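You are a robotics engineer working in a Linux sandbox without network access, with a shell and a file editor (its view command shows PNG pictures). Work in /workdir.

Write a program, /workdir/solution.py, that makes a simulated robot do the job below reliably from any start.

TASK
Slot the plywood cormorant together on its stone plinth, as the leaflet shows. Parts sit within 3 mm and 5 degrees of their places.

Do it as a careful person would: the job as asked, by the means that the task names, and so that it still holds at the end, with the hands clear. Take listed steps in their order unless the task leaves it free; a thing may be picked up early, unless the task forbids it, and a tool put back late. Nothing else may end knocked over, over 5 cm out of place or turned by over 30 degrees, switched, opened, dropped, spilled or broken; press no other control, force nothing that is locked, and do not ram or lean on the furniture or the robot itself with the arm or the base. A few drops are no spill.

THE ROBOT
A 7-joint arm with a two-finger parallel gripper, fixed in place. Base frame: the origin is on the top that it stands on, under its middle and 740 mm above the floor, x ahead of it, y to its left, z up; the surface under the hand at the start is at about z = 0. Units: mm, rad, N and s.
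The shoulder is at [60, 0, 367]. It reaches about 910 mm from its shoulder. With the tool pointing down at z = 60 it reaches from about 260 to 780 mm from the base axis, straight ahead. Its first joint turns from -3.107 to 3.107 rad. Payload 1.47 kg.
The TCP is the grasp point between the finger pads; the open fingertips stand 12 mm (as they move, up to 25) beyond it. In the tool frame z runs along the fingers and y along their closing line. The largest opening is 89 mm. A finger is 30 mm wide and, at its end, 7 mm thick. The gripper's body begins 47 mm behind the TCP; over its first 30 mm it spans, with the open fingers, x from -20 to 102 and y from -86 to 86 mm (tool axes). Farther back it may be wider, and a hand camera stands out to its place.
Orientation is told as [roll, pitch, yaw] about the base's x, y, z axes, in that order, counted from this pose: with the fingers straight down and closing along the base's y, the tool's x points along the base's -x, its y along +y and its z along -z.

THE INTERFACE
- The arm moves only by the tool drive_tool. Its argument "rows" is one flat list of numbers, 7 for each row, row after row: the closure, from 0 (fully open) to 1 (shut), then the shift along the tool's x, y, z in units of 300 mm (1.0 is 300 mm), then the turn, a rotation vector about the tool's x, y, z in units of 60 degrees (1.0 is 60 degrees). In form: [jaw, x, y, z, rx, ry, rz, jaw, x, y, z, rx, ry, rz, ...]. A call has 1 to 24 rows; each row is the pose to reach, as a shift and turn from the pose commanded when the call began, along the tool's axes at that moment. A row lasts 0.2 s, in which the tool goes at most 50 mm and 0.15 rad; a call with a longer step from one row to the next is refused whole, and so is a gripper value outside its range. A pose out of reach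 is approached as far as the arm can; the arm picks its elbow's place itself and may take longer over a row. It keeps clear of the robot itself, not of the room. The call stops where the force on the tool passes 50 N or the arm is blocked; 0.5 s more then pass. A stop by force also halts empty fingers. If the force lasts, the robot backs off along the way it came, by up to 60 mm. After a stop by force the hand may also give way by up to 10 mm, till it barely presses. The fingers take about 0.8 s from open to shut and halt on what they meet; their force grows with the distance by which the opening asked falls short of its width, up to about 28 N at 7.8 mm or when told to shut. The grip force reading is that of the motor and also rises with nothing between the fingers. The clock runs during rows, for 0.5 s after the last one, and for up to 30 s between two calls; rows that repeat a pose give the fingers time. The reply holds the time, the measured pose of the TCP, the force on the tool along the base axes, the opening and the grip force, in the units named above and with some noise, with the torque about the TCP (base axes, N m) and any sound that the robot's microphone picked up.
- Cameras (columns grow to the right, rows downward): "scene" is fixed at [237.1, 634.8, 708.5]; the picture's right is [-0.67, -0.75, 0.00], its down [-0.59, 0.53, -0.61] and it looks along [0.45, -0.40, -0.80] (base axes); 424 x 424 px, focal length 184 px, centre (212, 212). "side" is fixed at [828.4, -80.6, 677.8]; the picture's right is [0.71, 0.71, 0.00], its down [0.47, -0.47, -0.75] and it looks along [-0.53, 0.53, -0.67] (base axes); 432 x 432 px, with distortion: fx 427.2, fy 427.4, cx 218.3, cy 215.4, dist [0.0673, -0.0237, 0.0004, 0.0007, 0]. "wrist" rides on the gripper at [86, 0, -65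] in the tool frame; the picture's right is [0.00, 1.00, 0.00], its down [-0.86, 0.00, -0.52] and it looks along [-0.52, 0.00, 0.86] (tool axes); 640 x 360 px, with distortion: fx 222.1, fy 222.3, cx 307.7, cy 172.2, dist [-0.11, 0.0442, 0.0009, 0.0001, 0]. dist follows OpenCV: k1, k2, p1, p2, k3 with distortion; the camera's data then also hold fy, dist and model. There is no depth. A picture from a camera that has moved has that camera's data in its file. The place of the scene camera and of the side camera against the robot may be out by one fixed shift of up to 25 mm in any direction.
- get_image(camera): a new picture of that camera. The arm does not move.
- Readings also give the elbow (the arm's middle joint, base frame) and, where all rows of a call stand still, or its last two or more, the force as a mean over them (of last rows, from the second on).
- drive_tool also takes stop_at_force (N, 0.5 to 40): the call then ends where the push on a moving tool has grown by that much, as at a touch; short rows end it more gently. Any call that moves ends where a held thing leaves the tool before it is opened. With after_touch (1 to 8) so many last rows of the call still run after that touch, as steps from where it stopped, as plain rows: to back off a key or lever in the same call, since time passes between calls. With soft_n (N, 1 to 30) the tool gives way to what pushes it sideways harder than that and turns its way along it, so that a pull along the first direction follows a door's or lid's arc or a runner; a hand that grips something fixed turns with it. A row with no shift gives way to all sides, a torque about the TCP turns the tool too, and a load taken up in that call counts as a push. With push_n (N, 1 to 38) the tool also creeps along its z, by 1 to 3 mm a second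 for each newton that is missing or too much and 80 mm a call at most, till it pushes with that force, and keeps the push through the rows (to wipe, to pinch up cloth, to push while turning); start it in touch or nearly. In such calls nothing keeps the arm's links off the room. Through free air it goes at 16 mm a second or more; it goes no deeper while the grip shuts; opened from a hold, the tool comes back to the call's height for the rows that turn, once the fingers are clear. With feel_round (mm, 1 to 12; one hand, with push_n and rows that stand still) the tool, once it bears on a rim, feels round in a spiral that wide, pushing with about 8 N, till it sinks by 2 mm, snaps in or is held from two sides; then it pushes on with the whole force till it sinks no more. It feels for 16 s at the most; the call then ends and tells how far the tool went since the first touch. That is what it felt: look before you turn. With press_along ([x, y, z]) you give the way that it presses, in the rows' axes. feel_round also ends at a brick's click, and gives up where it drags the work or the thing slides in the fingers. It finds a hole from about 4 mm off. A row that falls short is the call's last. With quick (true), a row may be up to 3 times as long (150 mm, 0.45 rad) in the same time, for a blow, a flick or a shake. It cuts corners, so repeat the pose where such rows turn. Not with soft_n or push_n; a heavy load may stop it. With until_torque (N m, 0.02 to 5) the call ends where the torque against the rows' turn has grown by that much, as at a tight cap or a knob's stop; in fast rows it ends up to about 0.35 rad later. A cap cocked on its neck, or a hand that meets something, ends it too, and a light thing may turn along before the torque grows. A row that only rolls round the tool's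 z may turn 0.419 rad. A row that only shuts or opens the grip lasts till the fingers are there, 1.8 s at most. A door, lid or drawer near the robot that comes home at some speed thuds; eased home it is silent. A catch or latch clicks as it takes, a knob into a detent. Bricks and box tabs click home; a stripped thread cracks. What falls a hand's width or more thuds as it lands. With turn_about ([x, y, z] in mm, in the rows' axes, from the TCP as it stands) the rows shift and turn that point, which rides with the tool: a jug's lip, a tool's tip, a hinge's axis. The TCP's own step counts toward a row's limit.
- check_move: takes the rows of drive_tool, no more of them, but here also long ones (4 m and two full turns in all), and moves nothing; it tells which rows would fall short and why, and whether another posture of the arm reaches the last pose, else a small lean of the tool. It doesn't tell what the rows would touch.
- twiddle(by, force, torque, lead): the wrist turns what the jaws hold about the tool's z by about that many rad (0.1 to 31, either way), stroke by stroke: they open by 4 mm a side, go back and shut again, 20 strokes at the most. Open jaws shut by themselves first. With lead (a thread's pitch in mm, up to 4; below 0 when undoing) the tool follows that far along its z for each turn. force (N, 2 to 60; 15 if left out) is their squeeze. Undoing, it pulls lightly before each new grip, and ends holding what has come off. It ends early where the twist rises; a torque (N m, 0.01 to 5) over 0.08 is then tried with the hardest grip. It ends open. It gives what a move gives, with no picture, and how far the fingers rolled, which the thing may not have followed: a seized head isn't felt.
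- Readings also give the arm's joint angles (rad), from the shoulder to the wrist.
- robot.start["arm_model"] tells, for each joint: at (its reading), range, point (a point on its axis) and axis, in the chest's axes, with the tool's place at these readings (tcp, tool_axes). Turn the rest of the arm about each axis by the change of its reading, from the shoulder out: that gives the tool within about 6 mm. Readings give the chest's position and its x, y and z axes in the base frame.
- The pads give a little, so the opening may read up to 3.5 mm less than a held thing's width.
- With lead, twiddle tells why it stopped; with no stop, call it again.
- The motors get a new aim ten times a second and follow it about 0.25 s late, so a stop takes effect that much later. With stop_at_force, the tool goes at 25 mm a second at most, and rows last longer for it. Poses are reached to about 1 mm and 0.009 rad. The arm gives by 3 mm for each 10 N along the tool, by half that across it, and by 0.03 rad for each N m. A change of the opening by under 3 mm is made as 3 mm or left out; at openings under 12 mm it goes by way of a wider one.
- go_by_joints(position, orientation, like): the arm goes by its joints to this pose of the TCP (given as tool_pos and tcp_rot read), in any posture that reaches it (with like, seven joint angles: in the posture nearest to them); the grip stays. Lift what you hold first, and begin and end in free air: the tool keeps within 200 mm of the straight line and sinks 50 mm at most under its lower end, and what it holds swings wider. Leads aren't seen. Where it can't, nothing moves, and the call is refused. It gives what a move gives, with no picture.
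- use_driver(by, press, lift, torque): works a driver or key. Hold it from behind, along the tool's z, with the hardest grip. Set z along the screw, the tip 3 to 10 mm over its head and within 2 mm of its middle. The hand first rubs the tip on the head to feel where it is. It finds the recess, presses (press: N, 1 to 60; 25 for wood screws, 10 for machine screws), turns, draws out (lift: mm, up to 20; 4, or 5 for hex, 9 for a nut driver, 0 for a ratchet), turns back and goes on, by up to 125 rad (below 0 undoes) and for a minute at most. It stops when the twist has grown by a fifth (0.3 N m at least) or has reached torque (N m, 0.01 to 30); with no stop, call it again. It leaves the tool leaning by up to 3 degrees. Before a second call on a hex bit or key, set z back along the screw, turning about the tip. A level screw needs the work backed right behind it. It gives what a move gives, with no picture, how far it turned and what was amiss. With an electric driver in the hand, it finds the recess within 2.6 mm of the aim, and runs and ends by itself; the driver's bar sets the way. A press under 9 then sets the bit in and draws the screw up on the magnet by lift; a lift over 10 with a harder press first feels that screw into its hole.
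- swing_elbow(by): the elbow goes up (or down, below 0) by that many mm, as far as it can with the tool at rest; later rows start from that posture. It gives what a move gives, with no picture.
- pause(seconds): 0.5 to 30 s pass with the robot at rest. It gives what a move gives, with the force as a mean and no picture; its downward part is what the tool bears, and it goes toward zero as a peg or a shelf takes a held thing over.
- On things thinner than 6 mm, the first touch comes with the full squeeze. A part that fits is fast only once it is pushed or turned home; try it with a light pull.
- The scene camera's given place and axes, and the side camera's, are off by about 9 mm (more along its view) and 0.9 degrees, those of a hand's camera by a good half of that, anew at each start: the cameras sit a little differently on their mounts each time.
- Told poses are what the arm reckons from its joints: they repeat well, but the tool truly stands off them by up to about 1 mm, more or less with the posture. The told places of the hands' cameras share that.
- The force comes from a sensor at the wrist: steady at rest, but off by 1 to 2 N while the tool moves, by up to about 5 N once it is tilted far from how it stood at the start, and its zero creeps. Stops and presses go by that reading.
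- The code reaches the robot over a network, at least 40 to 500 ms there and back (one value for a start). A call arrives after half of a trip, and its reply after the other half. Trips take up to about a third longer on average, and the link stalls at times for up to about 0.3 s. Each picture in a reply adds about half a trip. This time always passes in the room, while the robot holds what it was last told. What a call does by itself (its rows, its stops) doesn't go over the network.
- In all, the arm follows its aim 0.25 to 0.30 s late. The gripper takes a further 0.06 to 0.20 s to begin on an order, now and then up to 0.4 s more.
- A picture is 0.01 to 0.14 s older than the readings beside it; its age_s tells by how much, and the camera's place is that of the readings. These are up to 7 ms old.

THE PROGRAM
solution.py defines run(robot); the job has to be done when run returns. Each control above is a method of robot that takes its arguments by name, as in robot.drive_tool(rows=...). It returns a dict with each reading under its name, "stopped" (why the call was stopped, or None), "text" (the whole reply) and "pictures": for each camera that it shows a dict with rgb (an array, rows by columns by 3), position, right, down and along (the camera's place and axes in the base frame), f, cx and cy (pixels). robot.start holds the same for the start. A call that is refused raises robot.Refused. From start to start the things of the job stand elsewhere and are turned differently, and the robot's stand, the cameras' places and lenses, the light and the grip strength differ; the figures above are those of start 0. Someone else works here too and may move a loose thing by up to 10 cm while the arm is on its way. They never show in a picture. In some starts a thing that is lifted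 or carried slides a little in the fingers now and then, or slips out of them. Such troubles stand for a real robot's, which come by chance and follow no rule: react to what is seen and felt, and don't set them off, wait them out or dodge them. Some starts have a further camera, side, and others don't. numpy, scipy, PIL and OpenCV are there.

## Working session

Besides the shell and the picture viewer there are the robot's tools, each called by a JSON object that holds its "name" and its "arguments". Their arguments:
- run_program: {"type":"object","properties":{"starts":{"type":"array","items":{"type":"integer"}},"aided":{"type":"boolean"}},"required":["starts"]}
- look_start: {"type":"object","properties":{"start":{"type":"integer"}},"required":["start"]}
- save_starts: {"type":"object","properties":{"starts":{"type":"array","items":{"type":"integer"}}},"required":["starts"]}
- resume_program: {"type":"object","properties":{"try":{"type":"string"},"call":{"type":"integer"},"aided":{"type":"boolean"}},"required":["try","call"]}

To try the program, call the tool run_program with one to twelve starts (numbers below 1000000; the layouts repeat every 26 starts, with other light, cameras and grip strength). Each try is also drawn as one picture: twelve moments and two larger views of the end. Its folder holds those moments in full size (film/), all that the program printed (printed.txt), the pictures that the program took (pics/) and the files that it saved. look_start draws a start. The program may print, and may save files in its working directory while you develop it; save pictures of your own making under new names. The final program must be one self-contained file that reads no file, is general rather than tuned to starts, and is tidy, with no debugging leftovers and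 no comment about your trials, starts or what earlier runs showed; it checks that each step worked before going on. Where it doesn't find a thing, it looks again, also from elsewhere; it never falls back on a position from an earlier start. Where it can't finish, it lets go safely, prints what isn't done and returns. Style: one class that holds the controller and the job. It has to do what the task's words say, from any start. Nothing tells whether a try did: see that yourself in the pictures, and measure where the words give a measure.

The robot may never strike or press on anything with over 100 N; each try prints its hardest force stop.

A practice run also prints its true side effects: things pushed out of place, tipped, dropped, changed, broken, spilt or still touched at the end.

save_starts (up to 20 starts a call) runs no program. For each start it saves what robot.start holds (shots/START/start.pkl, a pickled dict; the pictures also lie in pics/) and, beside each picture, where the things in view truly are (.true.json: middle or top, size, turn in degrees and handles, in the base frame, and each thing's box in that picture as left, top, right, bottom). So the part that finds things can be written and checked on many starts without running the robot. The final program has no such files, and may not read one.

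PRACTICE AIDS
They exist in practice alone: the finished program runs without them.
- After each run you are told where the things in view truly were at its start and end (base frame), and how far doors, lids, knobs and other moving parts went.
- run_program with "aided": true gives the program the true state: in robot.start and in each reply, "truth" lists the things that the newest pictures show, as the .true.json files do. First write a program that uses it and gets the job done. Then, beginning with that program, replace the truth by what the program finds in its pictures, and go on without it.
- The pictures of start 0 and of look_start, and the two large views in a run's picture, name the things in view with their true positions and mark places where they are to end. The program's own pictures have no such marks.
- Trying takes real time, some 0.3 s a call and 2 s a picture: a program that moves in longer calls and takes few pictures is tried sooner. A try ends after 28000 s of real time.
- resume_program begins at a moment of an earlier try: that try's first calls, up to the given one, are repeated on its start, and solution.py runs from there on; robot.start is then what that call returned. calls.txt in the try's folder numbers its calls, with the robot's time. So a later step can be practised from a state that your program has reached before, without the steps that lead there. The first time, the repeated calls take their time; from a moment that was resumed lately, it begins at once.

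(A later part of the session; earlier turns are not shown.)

```bash
cd /workdir && cat src/e_job.py; cat dev/h.py dev/build.py
```

```text
    # ---- finding things ----

    def tour(self, poses):
        """Takes a picture from each of the poses that can be reached."""
        for pose in poses:
            if self.travel(pose, STROKE):
                yield self.look()

    def overview(self):
        """Looks over the table from high up until the plinth shows. Gives that picture."""
        for azimuth, pitch in itertools.product((25, -20, 70), (-25, -5)):
            self.drive(shift((410 - self.tool()[2, 3]) * Z) @ self.tool(), 30)
            pose = shift(60 * X) @ turn(Z, azimuth) @ shift((400, 0, 430)) @ turn(Y, pitch) @ turn(X, 180)
            self.swing(pose, self.solve(pose))
            view = self.look()
            score, plinth = self.spot_plinth([view], self.camera(view)[:3, 3])
            if score > 0.6:
                self.poses['plinth'] = plinth
                return view
        raise RuntimeError('the plinth is not to be seen')

    def sweep(self, middle):
        """Pictures of the board from above its four quarters, from slightly different places each time."""
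        views = []
        for x, y in np.array(((-180, -80), (180, -80), (180, 80), (-180, 80))) + self.random.uniform(-20, 20, (4, 2)):
            over = [middle @ shift((x * inset, y, 260)) @ turn(Z, yaw * np.sign(y)) @ turn(X, 180)
                    for inset in (1, 0.5) for yaw in (90, -90)]
            views += itertools.islice(self.tour(over), 1)
        return views

    def explore(self):
        """Finds the plinth, calibrates the hand's camera on it, and finds the board, the parts and their racks."""
        views = [self.overview()]
        self.balance_white(views[0])
        plinth = self.poses['plinth']
        self.walls = [plinth @ turn(Z, side) @ shift(195 * Y) for side in (0, 180)]
        azimuth = np.degrees(np.arctan2(plinth[1, 3], plinth[0, 3] - 60))
        views += self.tour(viewpoint(apply(plinth, 30 * Z), distance, azimuth + yaw, pitch, roll)
                           for distance, yaw, pitch, roll in ((320, 135, 0, 0), (300, 90, 10, 20), (290, 45, -20, 0),
                                                              (310, -45, 0, -20), (290, -90, -20, 0),
                                                              (310, -135, 10, 0)))
        views += self.sweep(plinth)
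        poses, support = self.fit(['plinth'], views, (10, 10, 3, 0, 0, 5), (10, 6, 3, 1.5), mount=(6, 6, 6, 1, 1, 1))
        if support < 0.75:
            raise RuntimeError('the plinth could not be measured')
        self.poses.update(poses)
        self.ground, board = poses['plinth'][2, 3], self.spot_board(views)
        for name in PARTS:
            self.seek(name, views, board)
        if 'body' not in self.poses:
            raise RuntimeError('the body was not found')
        behind = apply(inv(board), self.poses['body'][:3, 3])[1] > 0
        self.walls = [board @ turn(Z, 0 if behind else 180) @ shift((BOARD[1] + 10) * Y)]
        self.racks = {name: self.poses[name] for name in PARTS if name in self.poses and self.standing(name)}
        self.board, self.headroom = board, 0

    def survey(self):
        """Finds the sculpture and all loose parts anew."""
        self.doubt, self.headroom = True, 190
        views = self.sweep(self.board)
        known, (_, spotted) = self.poses['plinth'], self.spot_plinth(views, self.board[:3, 3])
        for pose in (known, spotted, spotted @ turn(Z, 180)):
            self.poses.update(self.carried(self.stack('plinth'), pose))
            if self.measure_sculpture(views, (12, 6, 3, 1.5)):
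                break
        else:
            self.poses.update(self.carried(self.stack('plinth'), known))
            raise RuntimeError('the sculpture was not found')
        for name in PARTS:
            if name not in self.built:
                self.seek(name, views, self.board)
        self.doubt, self.headroom = False, 0

    def seek(self, name, views, board):
        """Finds a loose part in the pictures, or forgets its pose."""
        if name in self.poses and self.measure(name, views):
            return
        for standing in (True, False):
            self.poses.pop(name, None)
            area = plan_grid(board, *np.add(BOARD[:2], 0 if standing else 150), 4)
            for _, self.poses[name] in self.search(name, views, area, standing)[:3]:
                if self.measure(name, views):
                    return
        self.poses.pop(name, None)

    def standing(self, name):
        return self.poses[name][2, 2] > 0.97 and abs(self.poses[name][2, 3] - self.ground) < 4

    def measure(self, name, views):
        """Corrects the pose of a loose part from pictures. Tells whether they show it there."""
        pose, centre = self.poses[name], shift(SOLIDS[name].centre)
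        free, support = self.fit([name], views, (4, 4, 4, 5, 5, 5), pivot=pose @ centre)
        if self.standing(name):
            self.poses[name] = shift((*pose[:2, 3], self.ground)) @ turn(Z, heading(pose))
            upright, upright_support = self.fit([name], views, (5, 5, 0.5, 0, 0, 5))
            if upright_support > max(0.4, support - 0.08):
                self.poses[name] = shift((self.ground - upright[name][2, 3]) * Z) @ upright[name]
                return True
        self.poses[name] = free[name] if support > 0.4 else pose
        return support > 0.4

    def close_looks(self, name):
        """Takes pictures of a thing from nearby, one after another from different sides."""
        pose, obstacles = self.poses[name], self.obstacles()
        target = apply(pose, SOLIDS[name].centre)
        yaws = list(heading(pose) + np.arange(45, 360, 90))
        while yaws:
            yaw = min(yaws, key=lambda yaw: abs(wrap(np.radians(yaw - heading(self.tool())))))
            yaws.remove(yaw)
            poses = (leaned_out(viewpoint(target, distance, yaw, slant=0.6), target, lean)
                     for lean in (0, 15, 30) for distance in range(190, 300, 25))
            roomy = (pose for pose in poses if self.clearance(pose, STROKE, obstacles) > 22 and self.strain([pose]) < 3)
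            yield from itertools.islice(self.tour(roomy), 1)

    def locate(self, name):
        """Measures a loose part from nearby; searches the table if it is not where it was."""
        for _ in range(2):
            views = []
            for view in self.close_looks(name) if name in self.poses else ():
                views.append(view)
                if len(views) > 1 and self.measure(name, views):
                    return
            self.survey()
        raise RuntimeError(f'the {name} part was not found')

    # ---- the sculpture ----

    def stack(self, base):
        """A thing and all that has been built onto it."""
        return [base] + [name for part in self.built if JOINTS[part].base == base for name in self.stack(part)]

    def carried(self, names, pose):
        """The poses of things when the first goes to that pose and the rest go along."""
        return {name: pose @ inv(self.poses[names[0]]) @ self.poses[name] for name in names}

    def seat(self, name):
        return self.poses[JOINTS[name].base] @ JOINTS[name].seat

    def measure_sculpture(self, views, reaches=(5, 2, 1.5)):
        """Corrects the sculpture's place, and its lean in the joints. Tells whether the pictures show it there."""
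        poses, support = self.fit(self.stack('plinth'), views, (5, 5, 1, 0, 0, 3), reaches)
        if support < 0.5:
            return False
        self.poses.update(poses)
        if 'body' in self.built:
            self.poses.update(self.fit(self.stack('body'), views, (0.5, 0.3, 0.5, 1, 0, 0.3), (3, 1.5))[0])
        for base in ('plinth', 'body')[:1 + ('body' in self.built)]:
            height = self.ground if base == 'plinth' else self.seat(base)[2, 3]
            level = shift((height - self.poses[base][2, 3]) * Z)
            self.poses.update(self.carried(self.stack(base), level @ self.poses[base]))
        return True

    def inspect(self, name):
        """Tells whether a part is seen to sit in its seat, and counts it as built if so."""
        views, centre = [], shift(SOLIDS[name].centre)
        for view in self.close_looks(name):
            views.append(view)
            if len(views) > 1 and self.measure_sculpture(views):
                seat = self.poses[name] = self.seat(name)
                poses, support = self.fit([name], views, (2, 2, 3, 2, 2, 2), pivot=seat @ centre)
                distance, angle = difference(seat @ centre, poses[name] @ centre)
                if support > 0.4 and distance < 2.5 and angle < 4.5:
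                    self.built.append(name)
                    return True
        return False

    # ---- choosing a grip ----

    def strain(self, poses):
        """A cost for nearing the wrist's or the elbow's limit at these poses; infinite if one is out of reach."""
        postures = [self.solve(pose) for pose in poses]
        if any(joints is None for joints in postures):
            return np.inf
        elbow, wrist = np.array(postures)[:, [3, 6]].T
        return 10 * max(0, 0.7 - elbow.min()) + 8 * max(0, abs(wrist).max() - 2.5) + 0.3 * np.ptp(wrist)

    def plan(self, name, pose, grips, seats, joint):
        """The best way to take a part from a pose to one of the seats, or None."""
        best, others = None, self.obstacles(name)
        around = np.vstack([others, apply(pose, SOLIDS[name].cloud)])

        def room(poses, opening, obstacles):
            gap = 5
            for tool in poses:
                gap = min(gap, self.clearance(tool, opening, obstacles))
                if gap < 0.5:
                    return np.inf
            return 2 * (5 - gap)

        for cost, grip, opening in sorted(grips, key=lambda grip: grip[0]):
            pick, places = pose @ grip, [(index, seat @ grip) for index, seat in enumerate(seats)]
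            places = [(index, place) for index, place in places if max(pick[2, 2], place[2, 2]) < -0.42]
            limit = best.cost if best else np.inf
            if places and cost < limit:
                cost += room((pick @ shift(-back * Z) for back in (0, 20, 45)), opening, around)
            for index, place in places if cost < limit else ():
                rise = 0
                while rise <= joint.play and (gap := self.clearance(shift(rise * Z) @ place, opening, others)) < 1.8:
                    rise += 2 - gap
                if rise <= joint.play:
                    stations = [shift(height * Z) @ place for height in (rise + 5, 30, 50, 70, 95)]
                    total = cost + 0.3 * rise + room(stations, opening, others)
                    total += self.strain([pick, pick @ shift(-45 * Z), shift(45 * Z) @ pick, place, stations[2]])
                    if total < (best.cost if best else np.inf):
                        best = SimpleNamespace(cost=total, grip=grip, opening=opening, index=index, rise=rise)
        return best

    def rack_seats(self, name):
        """Poses for a part in the empty racks that are long enough, its own first."""
        def empty(rack):
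            return all(norm(apply(pose, SOLIDS[other].centre)[:2] - rack[:2, 3]) > 35
                       for other, pose in self.poses.items() if other != name)

        racks = [rack for other, rack in sorted(self.racks.items(), key=lambda item: item[0] != name)
                 if empty(rack) and (other == name or name != 'body')]
        return [rack @ turn(Z, flip) for rack in racks[:4] for flip in (0, 180)]

    def free_places(self, name, attitude):
        """Poses for a part that rests on the board in an attitude, the roomiest first."""
        shape, obstacles = SOLIDS[name], self.obstacles(name)
        points = apply(attitude, shape.cloud - shape.centre)
        low = cKDTree(obstacles[obstacles[:, 2] < 150, :2])
        places = plan_grid(self.board, BOARD[0] - 40, BOARD[1] - 40, 15).reshape(-1, 3)
        room = low.query(places[:, None, :2] + points[::8, :2])[0].min(1)
        merit = np.minimum(room, 40) - 0.03 * abs(norm(places[:, :2], axis=1) - 480) + self.random.normal(0, 2, len(room))
        return [shift(place - points[:, 2].min() * Z) @ attitude @ shift(-shape.centre)
                for place in places[np.argsort(-merit)[:2]]]

    # ---- handling ----

    def pick(self, name, way):
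        """Takes a part and lifts it clear."""
        pose = self.poses[name] @ way.grip
        if not self.travel(pose @ shift(-45 * Z), way.opening):
            raise RuntimeError(f'there is no way to the {name} part')
        self.settle(pose @ shift(-28 * Z))
        if not self.drive(pose, 4, stop_at_force=5) and difference(self.tool(), pose)[0] > 3:
            raise RuntimeError(f'the fingers met something beside the {name} part')
        self.set_fingers(0)
        if not max(3, way.opening - 20) < self.now['width'] < way.opening - 3:
            raise RuntimeError(f'the fingers missed the {name} part')
        error = inv(self.tool()) @ pose
        self.held, self.grip = name, way.grip @ shift(-error[:3, 3] * (1, 0, 1))
        self.move(shift(45 * Z) @ self.tool(), 8)

    def release(self, opening):
        """Lets go and draws the fingers back."""
        self.held = None
        self.set_fingers(opening)
        self.drive(self.tool() @ shift(-45 * Z), 12)

    def measure_grip(self, view):
        """Gives how far the held part has surely slid down in the fingers; one held by its rim is measured anew."""
        name, tool = self.held, self.tool()
        if self.now['width'] > 10:
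            poses, support = self.fit([name], [view], (2, 1, 2, 3, 5, 3), (15, 8, 3, 1.5), pivot=tool)
            if support > 0.4:
                self.grip = inv(poses[name]) @ tool
            return 0
        poses, _ = self.fit([name], [view], (0, 0.5, 3, 0, 0, 0.2), (8, 3, 1.5), pivot=tool)
        return np.clip((self.poses[name] - poses[name])[2, 3] - 3, 0, 6)

    def lower(self, height, push):
        """Goes down to a height. After a touch the hand gives way, which leads it toward a slot's middle."""
        for turn_number in range(4):
            start = self.tool()
            if self.drive(shift((height - start[2, 3]) * Z) @ start, 1.5, stop_at_force=push):
                return
            if self.tool()[2, 3] < height + 2 or turn_number and start[2, 3] - self.tool()[2, 3] < 0.5:
                return

    def insert(self, way, seat, joint):
        """Lowers the held part into a slot and lets go; where it meets the rim, tries a little to each side.

        seat(view) gives the pose in which the part is to end.
        """
        if not self.travel(shift((joint.entry + 20) * Z) @ seat(None) @ self.grip, 0):
            raise RuntimeError(f'there is no way to carry the {self.held} part')
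        for x, y in ((0, 0), (0, 0), (1.5, 0), (-1.5, 0), (0, 1.2), (0, -1.2), (2.5, 0), (-2.5, 0)):
            view = self.look()
            slide = self.measure_grip(view)
            home = seat(view) @ shift((x, y, 0)) @ self.grip
            self.settle(shift((joint.entry + slide + 7) * Z) @ home)
            self.lower(home[2, 3] + way.rise, joint.push)
            height = self.tool()[2, 3] - home[2, 3]
            if height - slide < max(joint.play, way.rise + 1.5):
                self.release(way.opening)
                return
            self.move(shift((joint.entry + 20 - height) * Z) @ self.tool(), 6)
        raise RuntimeError(f'the {self.held} part does not go in')

    def fit_in(self, name, way):
        """Slots the held part into the sculpture, aiming anew by each picture."""
        def seat(view):
            if view:
                base = JOINTS[name].base
                names = ['orange', 'yellow', 'red'] if base == 'orange' else self.stack(base)
                poses, support = self.fit(names, [view], (0, 2, 0, 0, 0, 0.5 * (base == 'plinth')),
                                          pivot=self.seat(name))
                if support < 0.3:
                    self.doubt = True
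                    raise RuntimeError('the sculpture is not where it was')
                self.poses.update(poses)
            return self.seat(name) @ flips(name)[way.index]

        self.insert(way, seat, JOINTS[name])

    def put_back(self):
        """Stands the held part in an empty rack, or else sets it down on the board."""
        name, opening = self.held, min(self.now['width'] + 10, STROKE)
        pose, grips = self.poses[name], [(0, self.grip, opening)]
        for seats, joint in ((self.rack_seats(name), INTO_RACK),
                             (self.free_places(name, frame(pose[:3, :3])), ONTO_BOARD)):
            way = self.plan(name, pose, grips, seats, joint)
            if way:
                self.insert(way, lambda view: seats[way.index], joint)
                return

    def transfer(self, name, grips, seats, joint):
        """Moves a part to one of the seats, if there is a way. Tells whether there was."""
        way = self.plan(name, self.poses[name], grips, seats, joint)
        if way:
            self.pick(name, way)
            self.insert(way, lambda view: seats[way.index], joint)
        return bool(way)

    def rescue(self, name):
        """Brings a part that cannot be fitted from where it is one step on: into a rack, or to a better place."""
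        pose, grips, racks = self.poses[name], [*face_grips(name), *edge_grips(name)], self.rack_seats(name)
        if name == 'wave' and abs(pose[2, 0]) < 0.9:
            racks += [rack @ shift((-12, 0, 75)) @ turn(Y, 90) for rack in racks]
        if self.transfer(name, grips, racks, INTO_RACK):
            return
        flat = turn(X, np.copysign(90, pose[2, 1]))
        for yaw in self.random.permutation(range(0, 360, 30)):
            for place in self.free_places(name, turn(Z, yaw) @ flat):
                if self.plan(name, place, grips, racks, INTO_RACK) and self.transfer(name, grips, [place], ONTO_BOARD):
                    return
        if not self.transfer(name, grips, self.free_places(name, frame(pose[:3, :3])), ONTO_BOARD):
            raise RuntimeError(f'the {name} part cannot be taken from where it is')

    # ---- the job ----

    def install(self, name):
        """One step toward bringing a part to its seat."""
        self.locate(name)
        seats = [self.seat(name) @ flip for flip in flips(name)]
        way = self.plan(name, self.poses[name], top_grips(name), seats, JOINTS[name])
        if not way:
            self.rescue(name)
            return
        self.pick(name, way)
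        self.fit_in(name, way)
        if not self.inspect(name):
            raise RuntimeError(f'the {name} part does not sit in its place')

    def step(self):
        if self.held:
            self.put_back()
        elif self.opening == 0:
            self.release(min(self.now['width'] + 10, STROKE))
        elif self.board is None:
            self.explore()
        elif self.doubt:
            self.survey()
        else:
            self.install(next(name for name in PARTS if name not in self.built))

    def build(self):
        steps = Counter()
        while len(self.built) < len(PARTS) and steps[len(self.built)] < 12:
            steps[len(self.built)] += 1
            try:
                self.step()
            except (RuntimeError, self.robot.Refused) as setback:
                print(f'Setback: {setback}.')
        missing = [name for name in PARTS if name not in self.built]
        print(f'Not done: {", ".join(missing)}.' if missing else 'The cormorant is complete.')


def run(robot):
    Cormorant(robot).build()
import pickle,time,traceback
np.set_printoptions(precision=1,suppress=True,linewidth=200)
def six(T): return np.r_[T[:3,3],np.degrees(rotation_vector(T))]
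class Dev(Cormorant):
    log=[]; tag=''; truth=[]; full=[]
    def say(s,*a):
        s.full.append('%.0f '%s.now['t']+' '.join(str(x) for x in a))
    def look(s):
        r=s.robot; got=[]
        s.robot=SimpleNamespace(get_image=lambda camera:(got.append(r.get_image(camera=camera)),got[0])[1])
        try: v=super().look()
        finally: s.robot=r
        d=got[0]; s.truth=d.get('truth') or []; s.watch(); v.n=len(s.log)
        st=dict(poses={k:p.copy() for k,p in s.poses.items()},racks=dict(s.racks),built=list(s.built),held=s.held,grip=s.grip,mount=s.mount.copy(),white=s.white,ground=s.ground,board=s.board,walls=s.walls,headroom=s.headroom)
        s.log.append((s.tag,s.truth,{k:x for k,x in s.now.items() if k not in('pictures','truth')},dict(d['pictures']['wrist']),st)); return v
    last={}
    def watch(s):
        for t in s.truth:
            if 'size' not in t or 'centre' not in t: continue
            if t['name'] in('stone plinth','sculpture board'):
                o=s.last.get(t['name'])
                if o and norm(np.subtract(o['centre'],t['centre']))>2.5: s.say('MOVED',t['name'],o['centre'],t['centre'],o['yaw'],t['yaw']); print(s.full[-1])
                s.last[t['name']]=t
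    def off(s,n,T=None):
        T=s.poses[n] if T is None else T; b=SOLIDS[n].box; c=apply(T,b.mean(0)); z=b[1]-b[0]
        ts=[t for t in s.now.get('truth') or s.truth if 'size' in t and 'centre' in t and abs(t['size'][0]-z[0])<1.6 and abs(t['size'][2]-z[2])<.9]
        P=s.last.get('stone plinth')
        if not ts or not P: return '?'
        t=min(ts,key=lambda t:norm(t['centre']-c)); d=P['centre']-apply(s.poses['plinth'],15*Z)
        return '%s tilt %s'%(T[:3,:3].T@(t['centre']-c-d),t['tilt'])
    def fit(s,names,views,spread,*a,**k):
        p,sup=super().fit(names,views,spread,*a,**k); n=names[0]; c=shift(SOLIDS[n].centre)
        s.say('   fit',n,len(names),[v.n for v in views] if len(views)<5 else len(views),six(inv(s.poses[n]@c)@p[n]@c),'%.2f'%sup); return p,sup
    def survey(s):
        s.tag='survey'; s.say('survey'); super().survey(); s.say('mount',s.mount,'ground %.1f'%s.ground,'missing',[n for n in PARTS if n not in s.poses])
    def explore(s):
        s.tag='explore'; super().explore(); s.say('mount',s.mount,'ground %.1f'%s.ground,'missing',[n for n in PARTS if n not in s.poses])
    def locate(s,n):
        s.tag='loc_'+n; super().locate(n); s.say('located',n,s.off(n))
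    def inspect(s,n):
        s.tag='insp_'+n; ok=super().inspect(n); s.say('INSPECT',n,ok,s.off(n,s.seat(n))); return ok
    def plan(s,n,*a,**k):
        t=time.process_time(); w=super().plan(n,*a,**k); s.say('plan',n,w and 'cost %.1f rise %.1f %s'%(w.cost,w.rise,six(w.grip@DOWN)),'cpu %.1f'%(time.process_time()-t)); return w
    def pick(s,n,w):
        s.tag='pick_'+n; super().pick(n,w); s.tag='held_'+n; s.say('picked',n,s.now['width'],s.off(n))
    def measure_grip(s,*a):
        o=s.off(s.held); r=super().measure_grip(*a); s.say('grip',o,'->',s.off(s.held,s.tool()@inv(s.grip)),'slide %.1f'%r); return r
    def take(s,r):
        if r.get('sound'): s.say('sound',r['sound'])
        if r['stopped'] and 'force' not in r['stopped'] and 'push' not in r['stopped']: s.say('stopped',r['stopped'][:80])
        super().take(r)
    def drive(s,g,step,**k):
        ok=super().drive(g,step,**k)
        if k.get('stop_at_force') and s.held:
            h=s.tool()[2,3]-g[2,3]; s.say('down',ok,'left %.1f'%h,s.now['ft_force'],s.off(s.held),(s.tool()-g)[:2,3])
            if not ok and h>2: s.jams.append('%s %.0f'%(s.held,h))
        elif not ok: s.say('STOP',s.now['stopped'],s.now['ft_force'],six(inv(s.tool())@g),s.now['joint angles'])
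        return ok
    jams=[]
    def swing(s,g,q):
        t=s.now['t']; q0=s.now['joint angles']; super().swing(g,q); s.say('   swing dq %.2f t %.1f err %.2f'%(abs(q-q0).max(),s.now['t']-t,abs(q-s.now['joint angles']).max()),np.array(difference(g,s.tool())))
    def route(s,g,o):
        r=super().route(g,o)
        if r is None: s.say('no route',s.tool()[:3,3],g[:3,3])
        return r
    def step(s):
        try: super().step()
        except Exception as e: s.say('SETBACK',e); raise
def run(robot):
    j=Dev(robot); t=time.time()
    try: j.build()
    except Exception: traceback.print_exc()
    finally:
        print('t',j.now['t'],'pics',len(j.log),'real %.0f cpu %.0f'%(time.time()-t,time.process_time()),'jams',j.jams)
        open('full.txt','w').write('\n'.join(j.full)+'\n'); pickle.dump(j.log,open('log.pkl','wb'))
"""python dev/build.py [harness]  -> solution.py"""
import sys,glob
src=''.join(open(f).read() for f in sorted(glob.glob('/workdir/src/*.py'),key=lambda f:f.replace('b_shapes','b1')))
for h in sys.argv[1:]: src+='\n\n'+open(f'/workdir/dev/{h}.py').read()
open('/workdir/solution.py','w').write(src); compile(src,'solution.py','exec'); print(src.count('\n'),'lines')
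```

{"name": "run_program", "arguments": {"starts": [1,7,10,13,16,19], "aided": true}}

```text
start 1: the program ran to its end; ended at 610 s after 247 calls; force stops 0; side effects: none; picture: runs/015_start1/film.png
truly, at the start (base frame, mm): cormorant body section middle [235.0, 265.0, 95.0], turned -180.0 degrees; plywood rib middle [525.0, 490.0, 31.0], turned 180.0 degrees; plywood rib middle [525.0, 415.0, 37.0], turned 180.0 degrees; plywood rib middle [630.0, 415.0, 40.0], turned 180.0 degrees; plywood rib middle [525.0, 340.0, 38.0], turned 180.0 degrees; plywood rib middle [630.0, 490.0, 33.0], turned -180.0 degrees; tail fan middle [630.0, 340.0, 38.0], turned 180.0 degrees; plywood wing middle [98.0, 415.0, 58.0], turned 180.0 degrees; plywood wing middle [88.0, 340.0, 58.0], turned 180.0 degrees; plywood wave middle [90.0, 490.0, 30.0], turned -180.0 degrees; cormorant leaflet middle [392.0, 39.0, 133.0], turned -161.0 degrees; sculpture board middle [330.0, 380.0, 12.0], turned 180.0 degrees; stone plinth middle [330.0, 416.0, 27.0], turned 180.0 degrees
truly, at the end (base frame, mm): cormorant body section middle [294.0, 415.0, 101.0], turned -175.0 degrees; plywood rib middle [525.0, 490.0, 31.0], turned 180.0 degrees; plywood rib middle [525.0, 415.0, 37.0], turned 180.0 degrees; plywood rib middle [630.0, 415.0, 40.0], turned 180.0 degrees; plywood rib middle [525.0, 340.0, 38.0], turned 180.0 degrees; plywood rib middle [349.0, 601.0, 3.0], turned 114.0 degrees; tail fan middle [630.0, 340.0, 38.0], turned 180.0 degrees; plywood wing middle [98.0, 420.0, 58.0], turned 180.0 degrees; plywood wing middle [88.0, 340.0, 58.0], turned 180.0 degrees; plywood wave middle [344.0, 462.0, 50.0], turned -175.0 degrees; stone plinth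 middle [347.0, 427.0, 27.0], turned -175.0 degrees; sculpture board middle [330.0, 380.0, 12.0], turned 180.0 degrees
Setback: the white part slipped out of the fingers.
Setback: the white part was not found.
Setback: the white part was not found.
Setback: the white part cannot be taken from where it is.
Setback: the white part cannot be taken from where it is.
Setback: the white part cannot be taken from where it is.
Setback: the white part was not found.
Setback: the fingers missed the white part.
567 MOVED stone plinth [330.0, 417.0, 27.0] [340.0, 443.0, 27.0] -180.0 -167.0
573 MOVED stone plinth [340.0, 443.0, 27.0] [346.0, 428.0, 27.0] -167.0 -174.0
Setback: the sculpture was not found.
Setback: the sculpture was not found.
Not done: white, yellow, orange, red, brown, tail, wing1, wing2.
t 609.9 pics 85 real 850 cpu 213 jams ['wave 7', 'wave 7', 'wave 8', 'wave 8']

start 7: the program ran to its end; ended at 650 s after 323 calls; force stops 0; side effects: none; picture: runs/015_start7/film.png
truly, at the start (base frame, mm): cormorant body section middle [315.0, 465.0, 95.0], turned 90.0 degrees; plywood rib middle [540.0, 175.0, 31.0], turned 90.0 degrees; plywood rib middle [465.0, 175.0, 37.0], turned 90.0 degrees; plywood rib middle [465.0, 70.0, 40.0], turned 90.0 degrees; plywood rib middle [390.0, 175.0, 38.0], turned 90.0 degrees; plywood rib middle [540.0, 70.0, 33.0], turned 90.0 degrees; tail fan middle [390.0, 70.0, 38.0], turned 90.0 degrees; plywood wing middle [465.0, 602.0, 58.0], turned 90.0 degrees; plywood wing middle [390.0, 612.0, 58.0], turned 90.0 degrees; plywood wave middle [540.0, 610.0, 30.0], turned 90.0 degrees; stone plinth middle [466.0, 370.0, 27.0], turned 90.0 degrees; sculpture board middle [430.0, 370.0, 12.0], turned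 90.0 degrees
truly, at the end (base frame, mm): cormorant body section middle [460.0, 375.0, 107.0], turned 90.0 degrees; plywood rib middle [460.0, 309.0, 104.0], turned -180.0 degrees; plywood rib middle [460.0, 335.0, 104.0], turned -176.0 degrees; plywood rib middle [460.0, 362.0, 104.0], turned -176.0 degrees; plywood rib middle [460.0, 389.0, 104.0], turned -176.0 degrees; plywood rib middle [460.0, 416.0, 104.0], turned 177.0 degrees; tail fan middle [460.0, 279.0, 112.0], turned 180.0 degrees; plywood wing middle [478.0, 354.0, 142.0], turned 90.0 degrees; plywood wing middle [442.0, 351.0, 142.0], turned 90.0 degrees; plywood wave middle [502.0, 370.0, 50.0], turned 90.0 degrees; stone plinth middle [467.0, 370.0, 27.0], turned 90.0 degrees; sculpture board middle [430.0, 370.0, 12.0], turned 90.0 degrees; cormorant leaflet middle [105.0, 420.0, 133.0], turned 99.0 degrees
The cormorant is complete.
t 649.6 pics 63 real 881 cpu 51 jams ['wave 10', 'wave 10', 'body 18', 'body 17', 'wing2 6', 'wing2 5']

start 10: the program ran to its end; ended at 566 s after 334 calls; force stops 0; side effects: none; picture: runs/015_start10/film.png
truly, at the start (base frame, mm): cormorant body section middle [215.0, 464.0, 95.0], turned 90.0 degrees; plywood rib middle [440.0, 175.0, 31.0], turned 90.0 degrees; plywood rib middle [365.0, 175.0, 37.0], turned 90.0 degrees; plywood rib middle [365.0, 70.0, 40.0], turned 90.0 degrees; plywood rib middle [290.0, 175.0, 38.0], turned 90.0 degrees; plywood rib middle [440.0, 70.0, 33.0], turned 90.0 degrees; tail fan middle [290.0, 70.0, 38.0], turned 90.0 degrees; plywood wing middle [365.0, 602.0, 58.0], turned 90.0 degrees; plywood wing middle [290.0, 612.0, 58.0], turned 90.0 degrees; plywood wave middle [440.0, 610.0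, 30.0], turned 90.0 degrees; cormorant leaflet middle [-2.0, 426.0, 133.0], turned 99.0 degrees
truly, at the end (base frame, mm): cormorant body section middle [360.0, 375.0, 107.0], turned 90.0 degrees; plywood rib middle [361.0, 309.0, 104.0], turned -180.0 degrees; plywood rib middle [360.0, 335.0, 104.0], turned 180.0 degrees; plywood rib middle [360.0, 362.0, 104.0], turned 179.0 degrees; plywood rib middle [360.0, 389.0, 104.0], turned 179.0 degrees; plywood rib middle [360.0, 417.0, 104.0], turned -180.0 degrees; tail fan middle [360.0, 278.0, 112.0], turned 180.0 degrees; plywood wing middle [378.0, 352.0, 142.0], turned 90.0 degrees; plywood wing middle [342.0, 353.0, 142.0], turned 90.0 degrees; plywood wave middle [402.0, 370.0, 50.0], turned 90.0 degrees; stone plinth middle [367.0, 370.0, 27.0], turned 90.0 degrees; sculpture board middle [330.0, 370.0, 12.0], turned 90.0 degrees; cormorant leaflet middle [-2.0, 426.0, 133.0], turned 99.0 degrees
Setback: the wing1 part does not sit in its place.
The cormorant is complete.
t 565.9 pics 68 real 811 cpu 52 jams ['tail 5', 'tail 4', 'tail 4']

start 13: the program ran to its end; ended at 495 s after 300 calls; force stops 0; side effects: none; picture: runs/015_start13/film.png
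truly, at the start (base frame, mm): cormorant body section middle [265.0, 464.0, 95.0], turned 90.0 degrees; plywood rib middle [490.0, 175.0, 31.0], turned 90.0 degrees; plywood rib middle [415.0, 175.0, 37.0], turned 90.0 degrees; plywood rib middle [415.0, 70.0, 40.0], turned 90.0 degrees; plywood rib middle [340.0, 175.0, 38.0], turned 90.0 degrees; plywood rib middle [490.0, 70.0, 33.0], turned 90.0 degrees; tail fan middle [340.0, 70.0, 38.0], turned 90.0 degrees; plywood wing middle [415.0, 602.0, 58.0], turned 90.0 degrees; plywood wing middle [340.0, 612.0, 58.0], turned 90.0 degrees; plywood wave middle [490.0, 610.0, 30.0], turned 90.0 degrees; cormorant leaflet middle [17.0, 444.0, 133.0], turned 81.0 degrees; etching press drive gear middle [-172.0, 750.0, 70.0], turned to 0.0 degrees (shut 0.0, open 360.0)
truly, at the end (base frame, mm): cormorant body section middle [410.0, 375.0, 107.0], turned 90.0 degrees; plywood rib middle [410.0, 308.0, 104.0], turned -180.0 degrees; plywood rib middle [410.0, 335.0, 104.0], turned -178.0 degrees; plywood rib middle [410.0, 363.0, 104.0], turned -178.0 degrees; plywood rib middle [410.0, 389.0, 104.0], turned -178.0 degrees; plywood rib middle [410.0, 417.0, 104.0], turned -179.0 degrees; tail fan middle [410.0, 278.0, 112.0], turned 180.0 degrees; plywood wing middle [428.0, 353.0, 142.0], turned 90.0 degrees; plywood wing middle [392.0, 352.0, 142.0], turned 90.0 degrees; plywood wave middle [452.0, 370.0, 50.0], turned 90.0 degrees; stone plinth middle [417.0, 370.0, 27.0], turned 90.0 degrees; sculpture board middle [380.0, 370.0, 12.0], turned 90.0 degrees; cormorant leaflet middle [17.0, 444.0, 133.0], turned 81.0 degrees
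truly, parts that move: etching press drive gear turns from 0 (shut) to 360 (open) degrees: 0 at the start, 0 to 0 on the way, 0 at the end
The cormorant is complete.
t 495.0 pics 61 real 690 cpu 47 jams ['wave 6', 'wave 6', 'wave 5', 'body 18', 'wing2 3', 'wing2 2']

start 16: the program ran to its end; ended at 514 s after 298 calls; force stops 0; side effects: bird rib red is still touched; picture: runs/015_start16/film.png
truly, at the start (base frame, mm): cormorant body section middle [315.0, 464.0, 95.0], turned 90.0 degrees; plywood rib middle [540.0, 175.0, 31.0], turned 90.0 degrees; plywood rib middle [465.0, 175.0, 37.0], turned 90.0 degrees; plywood rib middle [465.0, 70.0, 40.0], turned 90.0 degrees; plywood rib middle [390.0, 175.0, 38.0], turned 90.0 degrees; plywood rib middle [540.0, 70.0, 33.0], turned 90.0 degrees; tail fan middle [390.0, 70.0, 38.0], turned 90.0 degrees; plywood wing middle [465.0, 602.0, 58.0], turned 90.0 degrees; plywood wing middle [390.0, 612.0, 58.0], turned 90.0 degrees; plywood wave middle [540.0, 610.0, 30.0], turned 90.0 degrees; cormorant leaflet middle [136.0, 360.0, 133.0], turned 88.0 degrees; etching press drive gear middle [-122.0, 750.0, 70.0], turned to 0.0 degrees (shut 0.0, open 360.0)
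truly, at the end (base frame, mm): cormorant body section middle [460.0, 374.0, 107.0], turned 90.0 degrees; plywood rib middle [540.0, 175.0, 31.0], turned 90.0 degrees; plywood rib middle [543.0, 68.0, 51.0], turned -97.0 degrees; plywood rib middle [460.0, 362.0, 104.0], turned 179.0 degrees; plywood rib middle [460.0, 388.0, 104.0], turned -180.0 degrees; plywood rib middle [460.0, 415.0, 104.0], turned 180.0 degrees; tail fan middle [390.0, 70.0, 38.0], turned 90.0 degrees; plywood wing middle [465.0, 602.0, 58.0], turned 90.0 degrees; plywood wing middle [390.0, 612.0, 58.0], turned 90.0 degrees; plywood wave middle [502.0, 370.0, 50.0], turned 90.0 degrees; stone plinth middle [467.0, 370.0, 27.0], turned 90.0 degrees; sculpture board middle [430.0, 370.0, 12.0], turned 90.0 degrees
truly, parts that move: etching press drive gear turns from 0 (shut) to 360 (open) degrees: 0 at the start, 0 to 0 on the way, 0 at the end
Setback: the red part slipped out of the fingers.
Setback: the sculpture is not where it was.
Setback: the arm stopped short (None).
Setback: the arm stopped short (None).
Setback: the arm stopped short (None).
Setback: the arm stopped short (None).
Setback: the arm stopped short (None).
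Setback: the arm stopped short (None).
Setback: the arm stopped short (None).
Setback: the arm stopped short (None).
Setback: the arm stopped short (None).
Not done: red, brown, tail, wing1, wing2.
t 514.2 pics 61 real 757 cpu 48 jams ['red 17', 'red 17', 'red 17', 'red 17', 'red 16', 'red 16', 'red 16', 'red 16', 'red 17', 'red 17', 'red 16', 'red 16', 'red 17', 'red 17', 'red 16', 'red 16', 'red 16', 'red 16', 'red 16', 'red 16', 'red 16', 'red 16']

start 19: the program ran to its end; ended at 626 s after 357 calls; force stops 0; side effects: none; picture: runs/015_start19/film.png
truly, at the start (base frame, mm): cormorant body section middle [315.0, 465.0, 95.0], turned 90.0 degrees; plywood rib middle [540.0, 175.0, 31.0], turned 90.0 degrees; plywood rib middle [465.0, 175.0, 37.0], turned 90.0 degrees; plywood rib middle [465.0, 70.0, 40.0], turned 90.0 degrees; plywood rib middle [390.0, 175.0, 38.0], turned 90.0 degrees; plywood rib middle [540.0, 70.0, 33.0], turned 90.0 degrees; tail fan middle [390.0, 70.0, 38.0], turned 90.0 degrees; plywood wing middle [465.0, 602.0, 58.0], turned 90.0 degrees; plywood wing middle [390.0, 612.0, 58.0], turned 90.0 degrees; plywood wave middle [540.0, 610.0, 30.0], turned 90.0 degrees; stone plinth middle [466.0, 370.0, 27.0], turned 90.0 degrees; sculpture board middle [430.0, 370.0, 12.0], turned 90.0 degrees; cormorant leaflet middle [112.0, 366.0, 133.0], turned 94.0 degrees
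truly, at the end (base frame, mm): cormorant body section middle [460.0, 374.0, 107.0], turned 90.0 degrees; plywood rib middle [460.0, 308.0, 104.0], turned -180.0 degrees; plywood rib middle [460.0, 335.0, 104.0], turned 177.0 degrees; plywood rib middle [460.0, 362.0, 104.0], turned 177.0 degrees; plywood rib middle [460.0, 389.0, 104.0], turned 177.0 degrees; plywood rib middle [460.0, 415.0, 104.0], turned 180.0 degrees; tail fan middle [460.0, 277.0, 112.0], turned -179.0 degrees; plywood wing middle [478.0, 351.0, 142.0], turned 90.0 degrees; plywood wing middle [442.0, 352.0, 142.0], turned 90.0 degrees; plywood wave middle [502.0, 370.0, 50.0], turned 90.0 degrees; stone plinth middle [467.0, 370.0, 27.0], turned 90.0 degrees; sculpture board middle [430.0, 370.0, 12.0], turned 90.0 degrees; cormorant leaflet middle [112.0, 366.0, 133.0], turned 94.0 degrees
Setback: the wave part does not sit in its place.
The cormorant is complete.
t 626.1 pics 71 real 860 cpu 50 jams ['wave 8', 'yellow 6', 'yellow 6', 'red 7', 'red 7', 'red 7', 'red 7', 'red 7', 'red 7']
```

```bash
cd /workdir && grep -v "^[0-9]* *fit " runs/015_start1/full.txt | cut -c1-190 | head -150
```

```text
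6    swing dq 2.60 t 3.9 err 0.01 [0.6 0.1]
11    swing dq 2.36 t 5.9 err 0.03 [0.8 0.2]
14    swing dq 0.96 t 2.4 err 0.04 [0.6 0.2]
16    swing dq 1.19 t 2.6 err 0.02 [0.6 0.2]
19    swing dq 1.56 t 3.0 err 0.00 [0.8 0.2]
21    swing dq 0.61 t 2.0 err 0.04 [0.1 0.2]
24    swing dq 1.42 t 2.8 err 0.01 [0.6 0.3]
29    swing dq 3.21 t 4.9 err 0.07 [0.8 0.2]
32    swing dq 0.96 t 2.5 err 0.00 [0.4 0.2]
36    swing dq 3.11 t 4.8 err 0.08 [0.7 0.2]
39    swing dq 0.84 t 2.2 err 0.01 [1.9 0.4]
39 mount [ 6.   2.4  3.8 -0.7  0.5  0.2] ground 10.7 missing []
64    swing dq 4.60 t 25.7 err 0.08 [0.4 0.3]
67    swing dq 1.52 t 3.0 err 0.04 [0.6 0.2]
67 located wave [0.4 0.3 0. ] tilt 0
67 plan wave cost 0.1 rise 0.0 [  0.   -0.   44.7   0.   -0.  180. ] cpu 0.1
73    swing dq 2.33 t 3.4 err 0.00 [0.5 0.2]
83 picked wave 6.0 [ 0.7  0.5 -0.2] tilt 0
84    swing dq 0.49 t 1.5 err 0.01 [0.4 0.3]
84 grip [ 0.6 -0.8 -0.3] tilt 0 -> [ 0.6 -0.8 -0.3] tilt 0 slide 0.0
89 down False left 7.4 [0.1, 0.8, 1.1] [-0.3 -0.9 -7.4] tilt 0 [0.3 0.9]
91 down False left 7.4 [0.3, 0.8, 0.7] [-0.3 -0.9 -7.4] tilt 0 [0. 0.]
92 grip [-1.   0.4 -7.8] tilt 1 -> [-1.   0.4 -7.8] tilt 1 slide 3.5
100 down False left 7.5 [-0.1, 1.0, 0.6] [-0.2  0.5 -7.5] tilt 0 [0.6 0.7]
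101 down False left 7.5 [-0.4, 1.1, 0.5] [-0.4  0.3 -7.5] tilt 0 [0.2 0.1]
108    swing dq 0.76 t 1.8 err 0.00 [0.4 0.2]
115    swing dq 4.67 t 6.6 err 0.06 [0.4 0.2]
115 INSPECT wave True [ 0.  -0.5  0. ] tilt 0
118    swing dq 1.61 t 3.4 err 0.04 [0.2 0.1]
121    swing dq 1.47 t 2.9 err 0.05 [0.6 0.3]
121 located body [ 0.5 -0.3 -0.1] tilt 0
121 plan body cost 0.0 rise 0.0 [  5.    0.  102.7   0.   -0.    0. ] cpu 0.0
126    swing dq 0.80 t 1.8 err 0.04 [0.4 0.3]
135 picked body 6.0 [-0.2 -0.6 -0.3] tilt 0
138    swing dq 0.61 t 1.7 err 0.02 [0.6 0.2]
140 grip [-0.1 -0.6 -0. ] tilt 0 -> [-0.1 -0.6 -0. ] tilt 0 slide 0.0
148 down True left 0.1 [0.2, 0.6, -1.4] [ 0.2  0.1 -0.2] tilt 0 [-0.7  1. ]
154    swing dq 0.76 t 1.8 err 0.00 [0.9 0.2]
157    swing dq 1.55 t 3.0 err 0.01 [0.2 0.3]
157 INSPECT body True [ 0.2 -0.5 -0.1] tilt 0
160    swing dq 0.93 t 2.7 err 0.02 [0.3 0.4]
163    swing dq 1.54 t 3.1 err 0.02 [0.3 0.2]
163 located white [-0.1  0.6 -0.6] tilt 0
163 plan white cost 6.4 rise 0.0 [-28.8   0.   41.4  -0.  -16.   -0. ] cpu 1.0
168    swing dq 0.55 t 1.5 err 0.01 [1.4 0.2]
178 picked white 6.0 [-0.3  0.  -0.5] tilt 0
180 SETBACK the white part slipped out of the fingers
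183 survey
192    swing dq 5.10 t 6.5 err 0.08 [0.5 0.1]
194    swing dq 0.79 t 2.2 err 0.01 [1.4 0.4]
199    swing dq 2.97 t 4.6 err 0.01 [0.4 0.2]
202    swing dq 0.78 t 2.9 err 0.01 [0.8 0.2]
202 mount [ 6.   2.4  3.8 -0.7  0.5  0.2] ground 10.7 missing []
212    swing dq 1.12 t 10.3 err 0.02 [0.5 0.3]
215    swing dq 1.58 t 3.2 err 0.07 [1.5 0.2]
222    swing dq 4.59 t 7.4 err 0.06 [1.1 0.2]
226    swing dq 1.47 t 3.2 err 0.01 [1.  0.1]
226 survey
233    swing dq 2.01 t 3.9 err 0.07 [0.6 0.3]
236    swing dq 0.77 t 2.9 err 0.01 [1.1 0.2]
240    swing dq 2.95 t 4.6 err 0.03 [0.6 0.3]
243    swing dq 0.78 t 2.9 err 0.02 [1.4 0.2]
243 mount [ 6.   2.4  3.8 -0.7  0.5  0.2] ground 10.7 missing []
243 SETBACK the white part was not found
252    swing dq 1.24 t 8.7 err 0.03 [0.7 0.4]
255    swing dq 1.58 t 3.2 err 0.02 [1.  0.2]
262    swing dq 4.61 t 6.7 err 0.04 [1.4 0.2]
265    swing dq 1.49 t 3.2 err 0.01 [0.4 0.1]
265 survey
272    swing dq 2.20 t 3.4 err 0.01 [0.9 0.2]
274    swing dq 0.80 t 2.9 err 0.01 [1.9 0.1]
280    swing dq 2.95 t 5.4 err 0.05 [0.6 0.2]
282    swing dq 0.98 t 2.4 err 0.03 [0.3 0.3]
282 mount [ 6.   2.4  3.8 -0.7  0.5  0.2] ground 10.7 missing ['white']
282 survey
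297    swing dq 3.03 t 15.0 err 0.07 [0.4 0.2]
300    swing dq 0.86 t 3.0 err 0.01 [0.6 0.3]
306    swing dq 2.93 t 5.4 err 0.03 [0.4 0.1]
308    swing dq 0.82 t 2.3 err 0.03 [0.5 0.2]
308 mount [ 6.   2.4  3.8 -0.7  0.5  0.2] ground 10.7 missing []
308 SETBACK the white part was not found
316    swing dq 0.22 t 7.5 err 0.02 [0.2 0.1]
318    swing dq 1.42 t 2.9 err 0.10 [0.4 0.1]
318 located white [-197.4  146.2  -14.3] tilt 90
318 plan white None cpu 0.3
318 plan white None cpu 3.0
318 plan white None cpu 2.0
318 plan white None cpu 1.7
318 plan white cost 15.9 rise 0.0 [  0.  -24.1  36.6  31.3 -31.3  86. ] cpu 1.4
318 plan white None cpu 1.6
318 plan white cost 12.2 rise 0.0 [  0.  -22.9  32.1  26.6 -26.6  87.1] cpu 1.7
318 plan white None cpu 1.6
318 plan white None cpu 0.7
318 plan white None cpu 0.7
318 plan white None cpu 1.5
318 plan white None cpu 1.6
318 plan white None cpu 0.6
318 plan white None cpu 0.5
318 plan white None cpu 2.0
318 plan white None cpu 1.6
318 plan white None cpu 0.8
318 plan white None cpu 0.9
318 plan white None cpu 0.9
318 plan white None cpu 0.7
318 plan white None cpu 0.5
318 plan white None cpu 0.4
318 plan white None cpu 1.3
318 plan white None cpu 1.6
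318 plan white None cpu 1.6
318 plan white None cpu 1.4
318 plan white None cpu 1.4
318 plan white None cpu 1.2
318 plan white None cpu 2.5
318 SETBACK the white part cannot be taken from where it is
350    swing dq 0.19 t 31.4 err 0.09 [0.3 0.1]
354    swing dq 1.45 t 2.5 err 0.05 [0.3 0.1]
355 located white [-203.8  132.9   18.8] tilt 90
355 plan white None cpu 0.3
355 plan white None cpu 2.2
355 plan white None cpu 1.3
355 plan white None cpu 1.2
355 plan white None cpu 1.0
355 plan white None cpu 1.2
355 plan white cost 12.3 rise 0.0 [  0.  -22.9  32.1  26.6 -26.6  87.1] cpu 1.3
355 plan white None cpu 2.2
355 plan white cost 14.2 rise 0.0 [  0.  -22.9  32.1  26.6 -26.6  87.1] cpu 1.3
355 plan white None cpu 1.7
355 plan white None cpu 0.9
355 plan white None cpu 0.7
355 plan white None cpu 0.4
355 plan white None cpu 0.4
355 plan white None cpu 1.3
355 plan white None cpu 1.7
355 plan white None cpu 1.4
355 plan white None cpu 1.8
355 plan white None cpu 1.3
355 plan white None cpu 1.2
355 plan white None cpu 1.3
355 plan white None cpu 1.4
355 plan white None cpu 0.4
355 plan white None cpu 0.5
355 plan white None cpu 0.7
355 plan white None cpu 0.7
355 plan white None cpu 0.5
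355 plan white None cpu 0.4
355 plan white None cpu 2.8
355 SETBACK the white part cannot be taken from where it is
387    swing dq 0.08 t 31.3 err 0.04 [0.5 0.1]
391    swing dq 1.46 t 2.5 err 0.22 [0.4 0.1]
392 located white [-203.4  130.1   31.6] tilt 90
```

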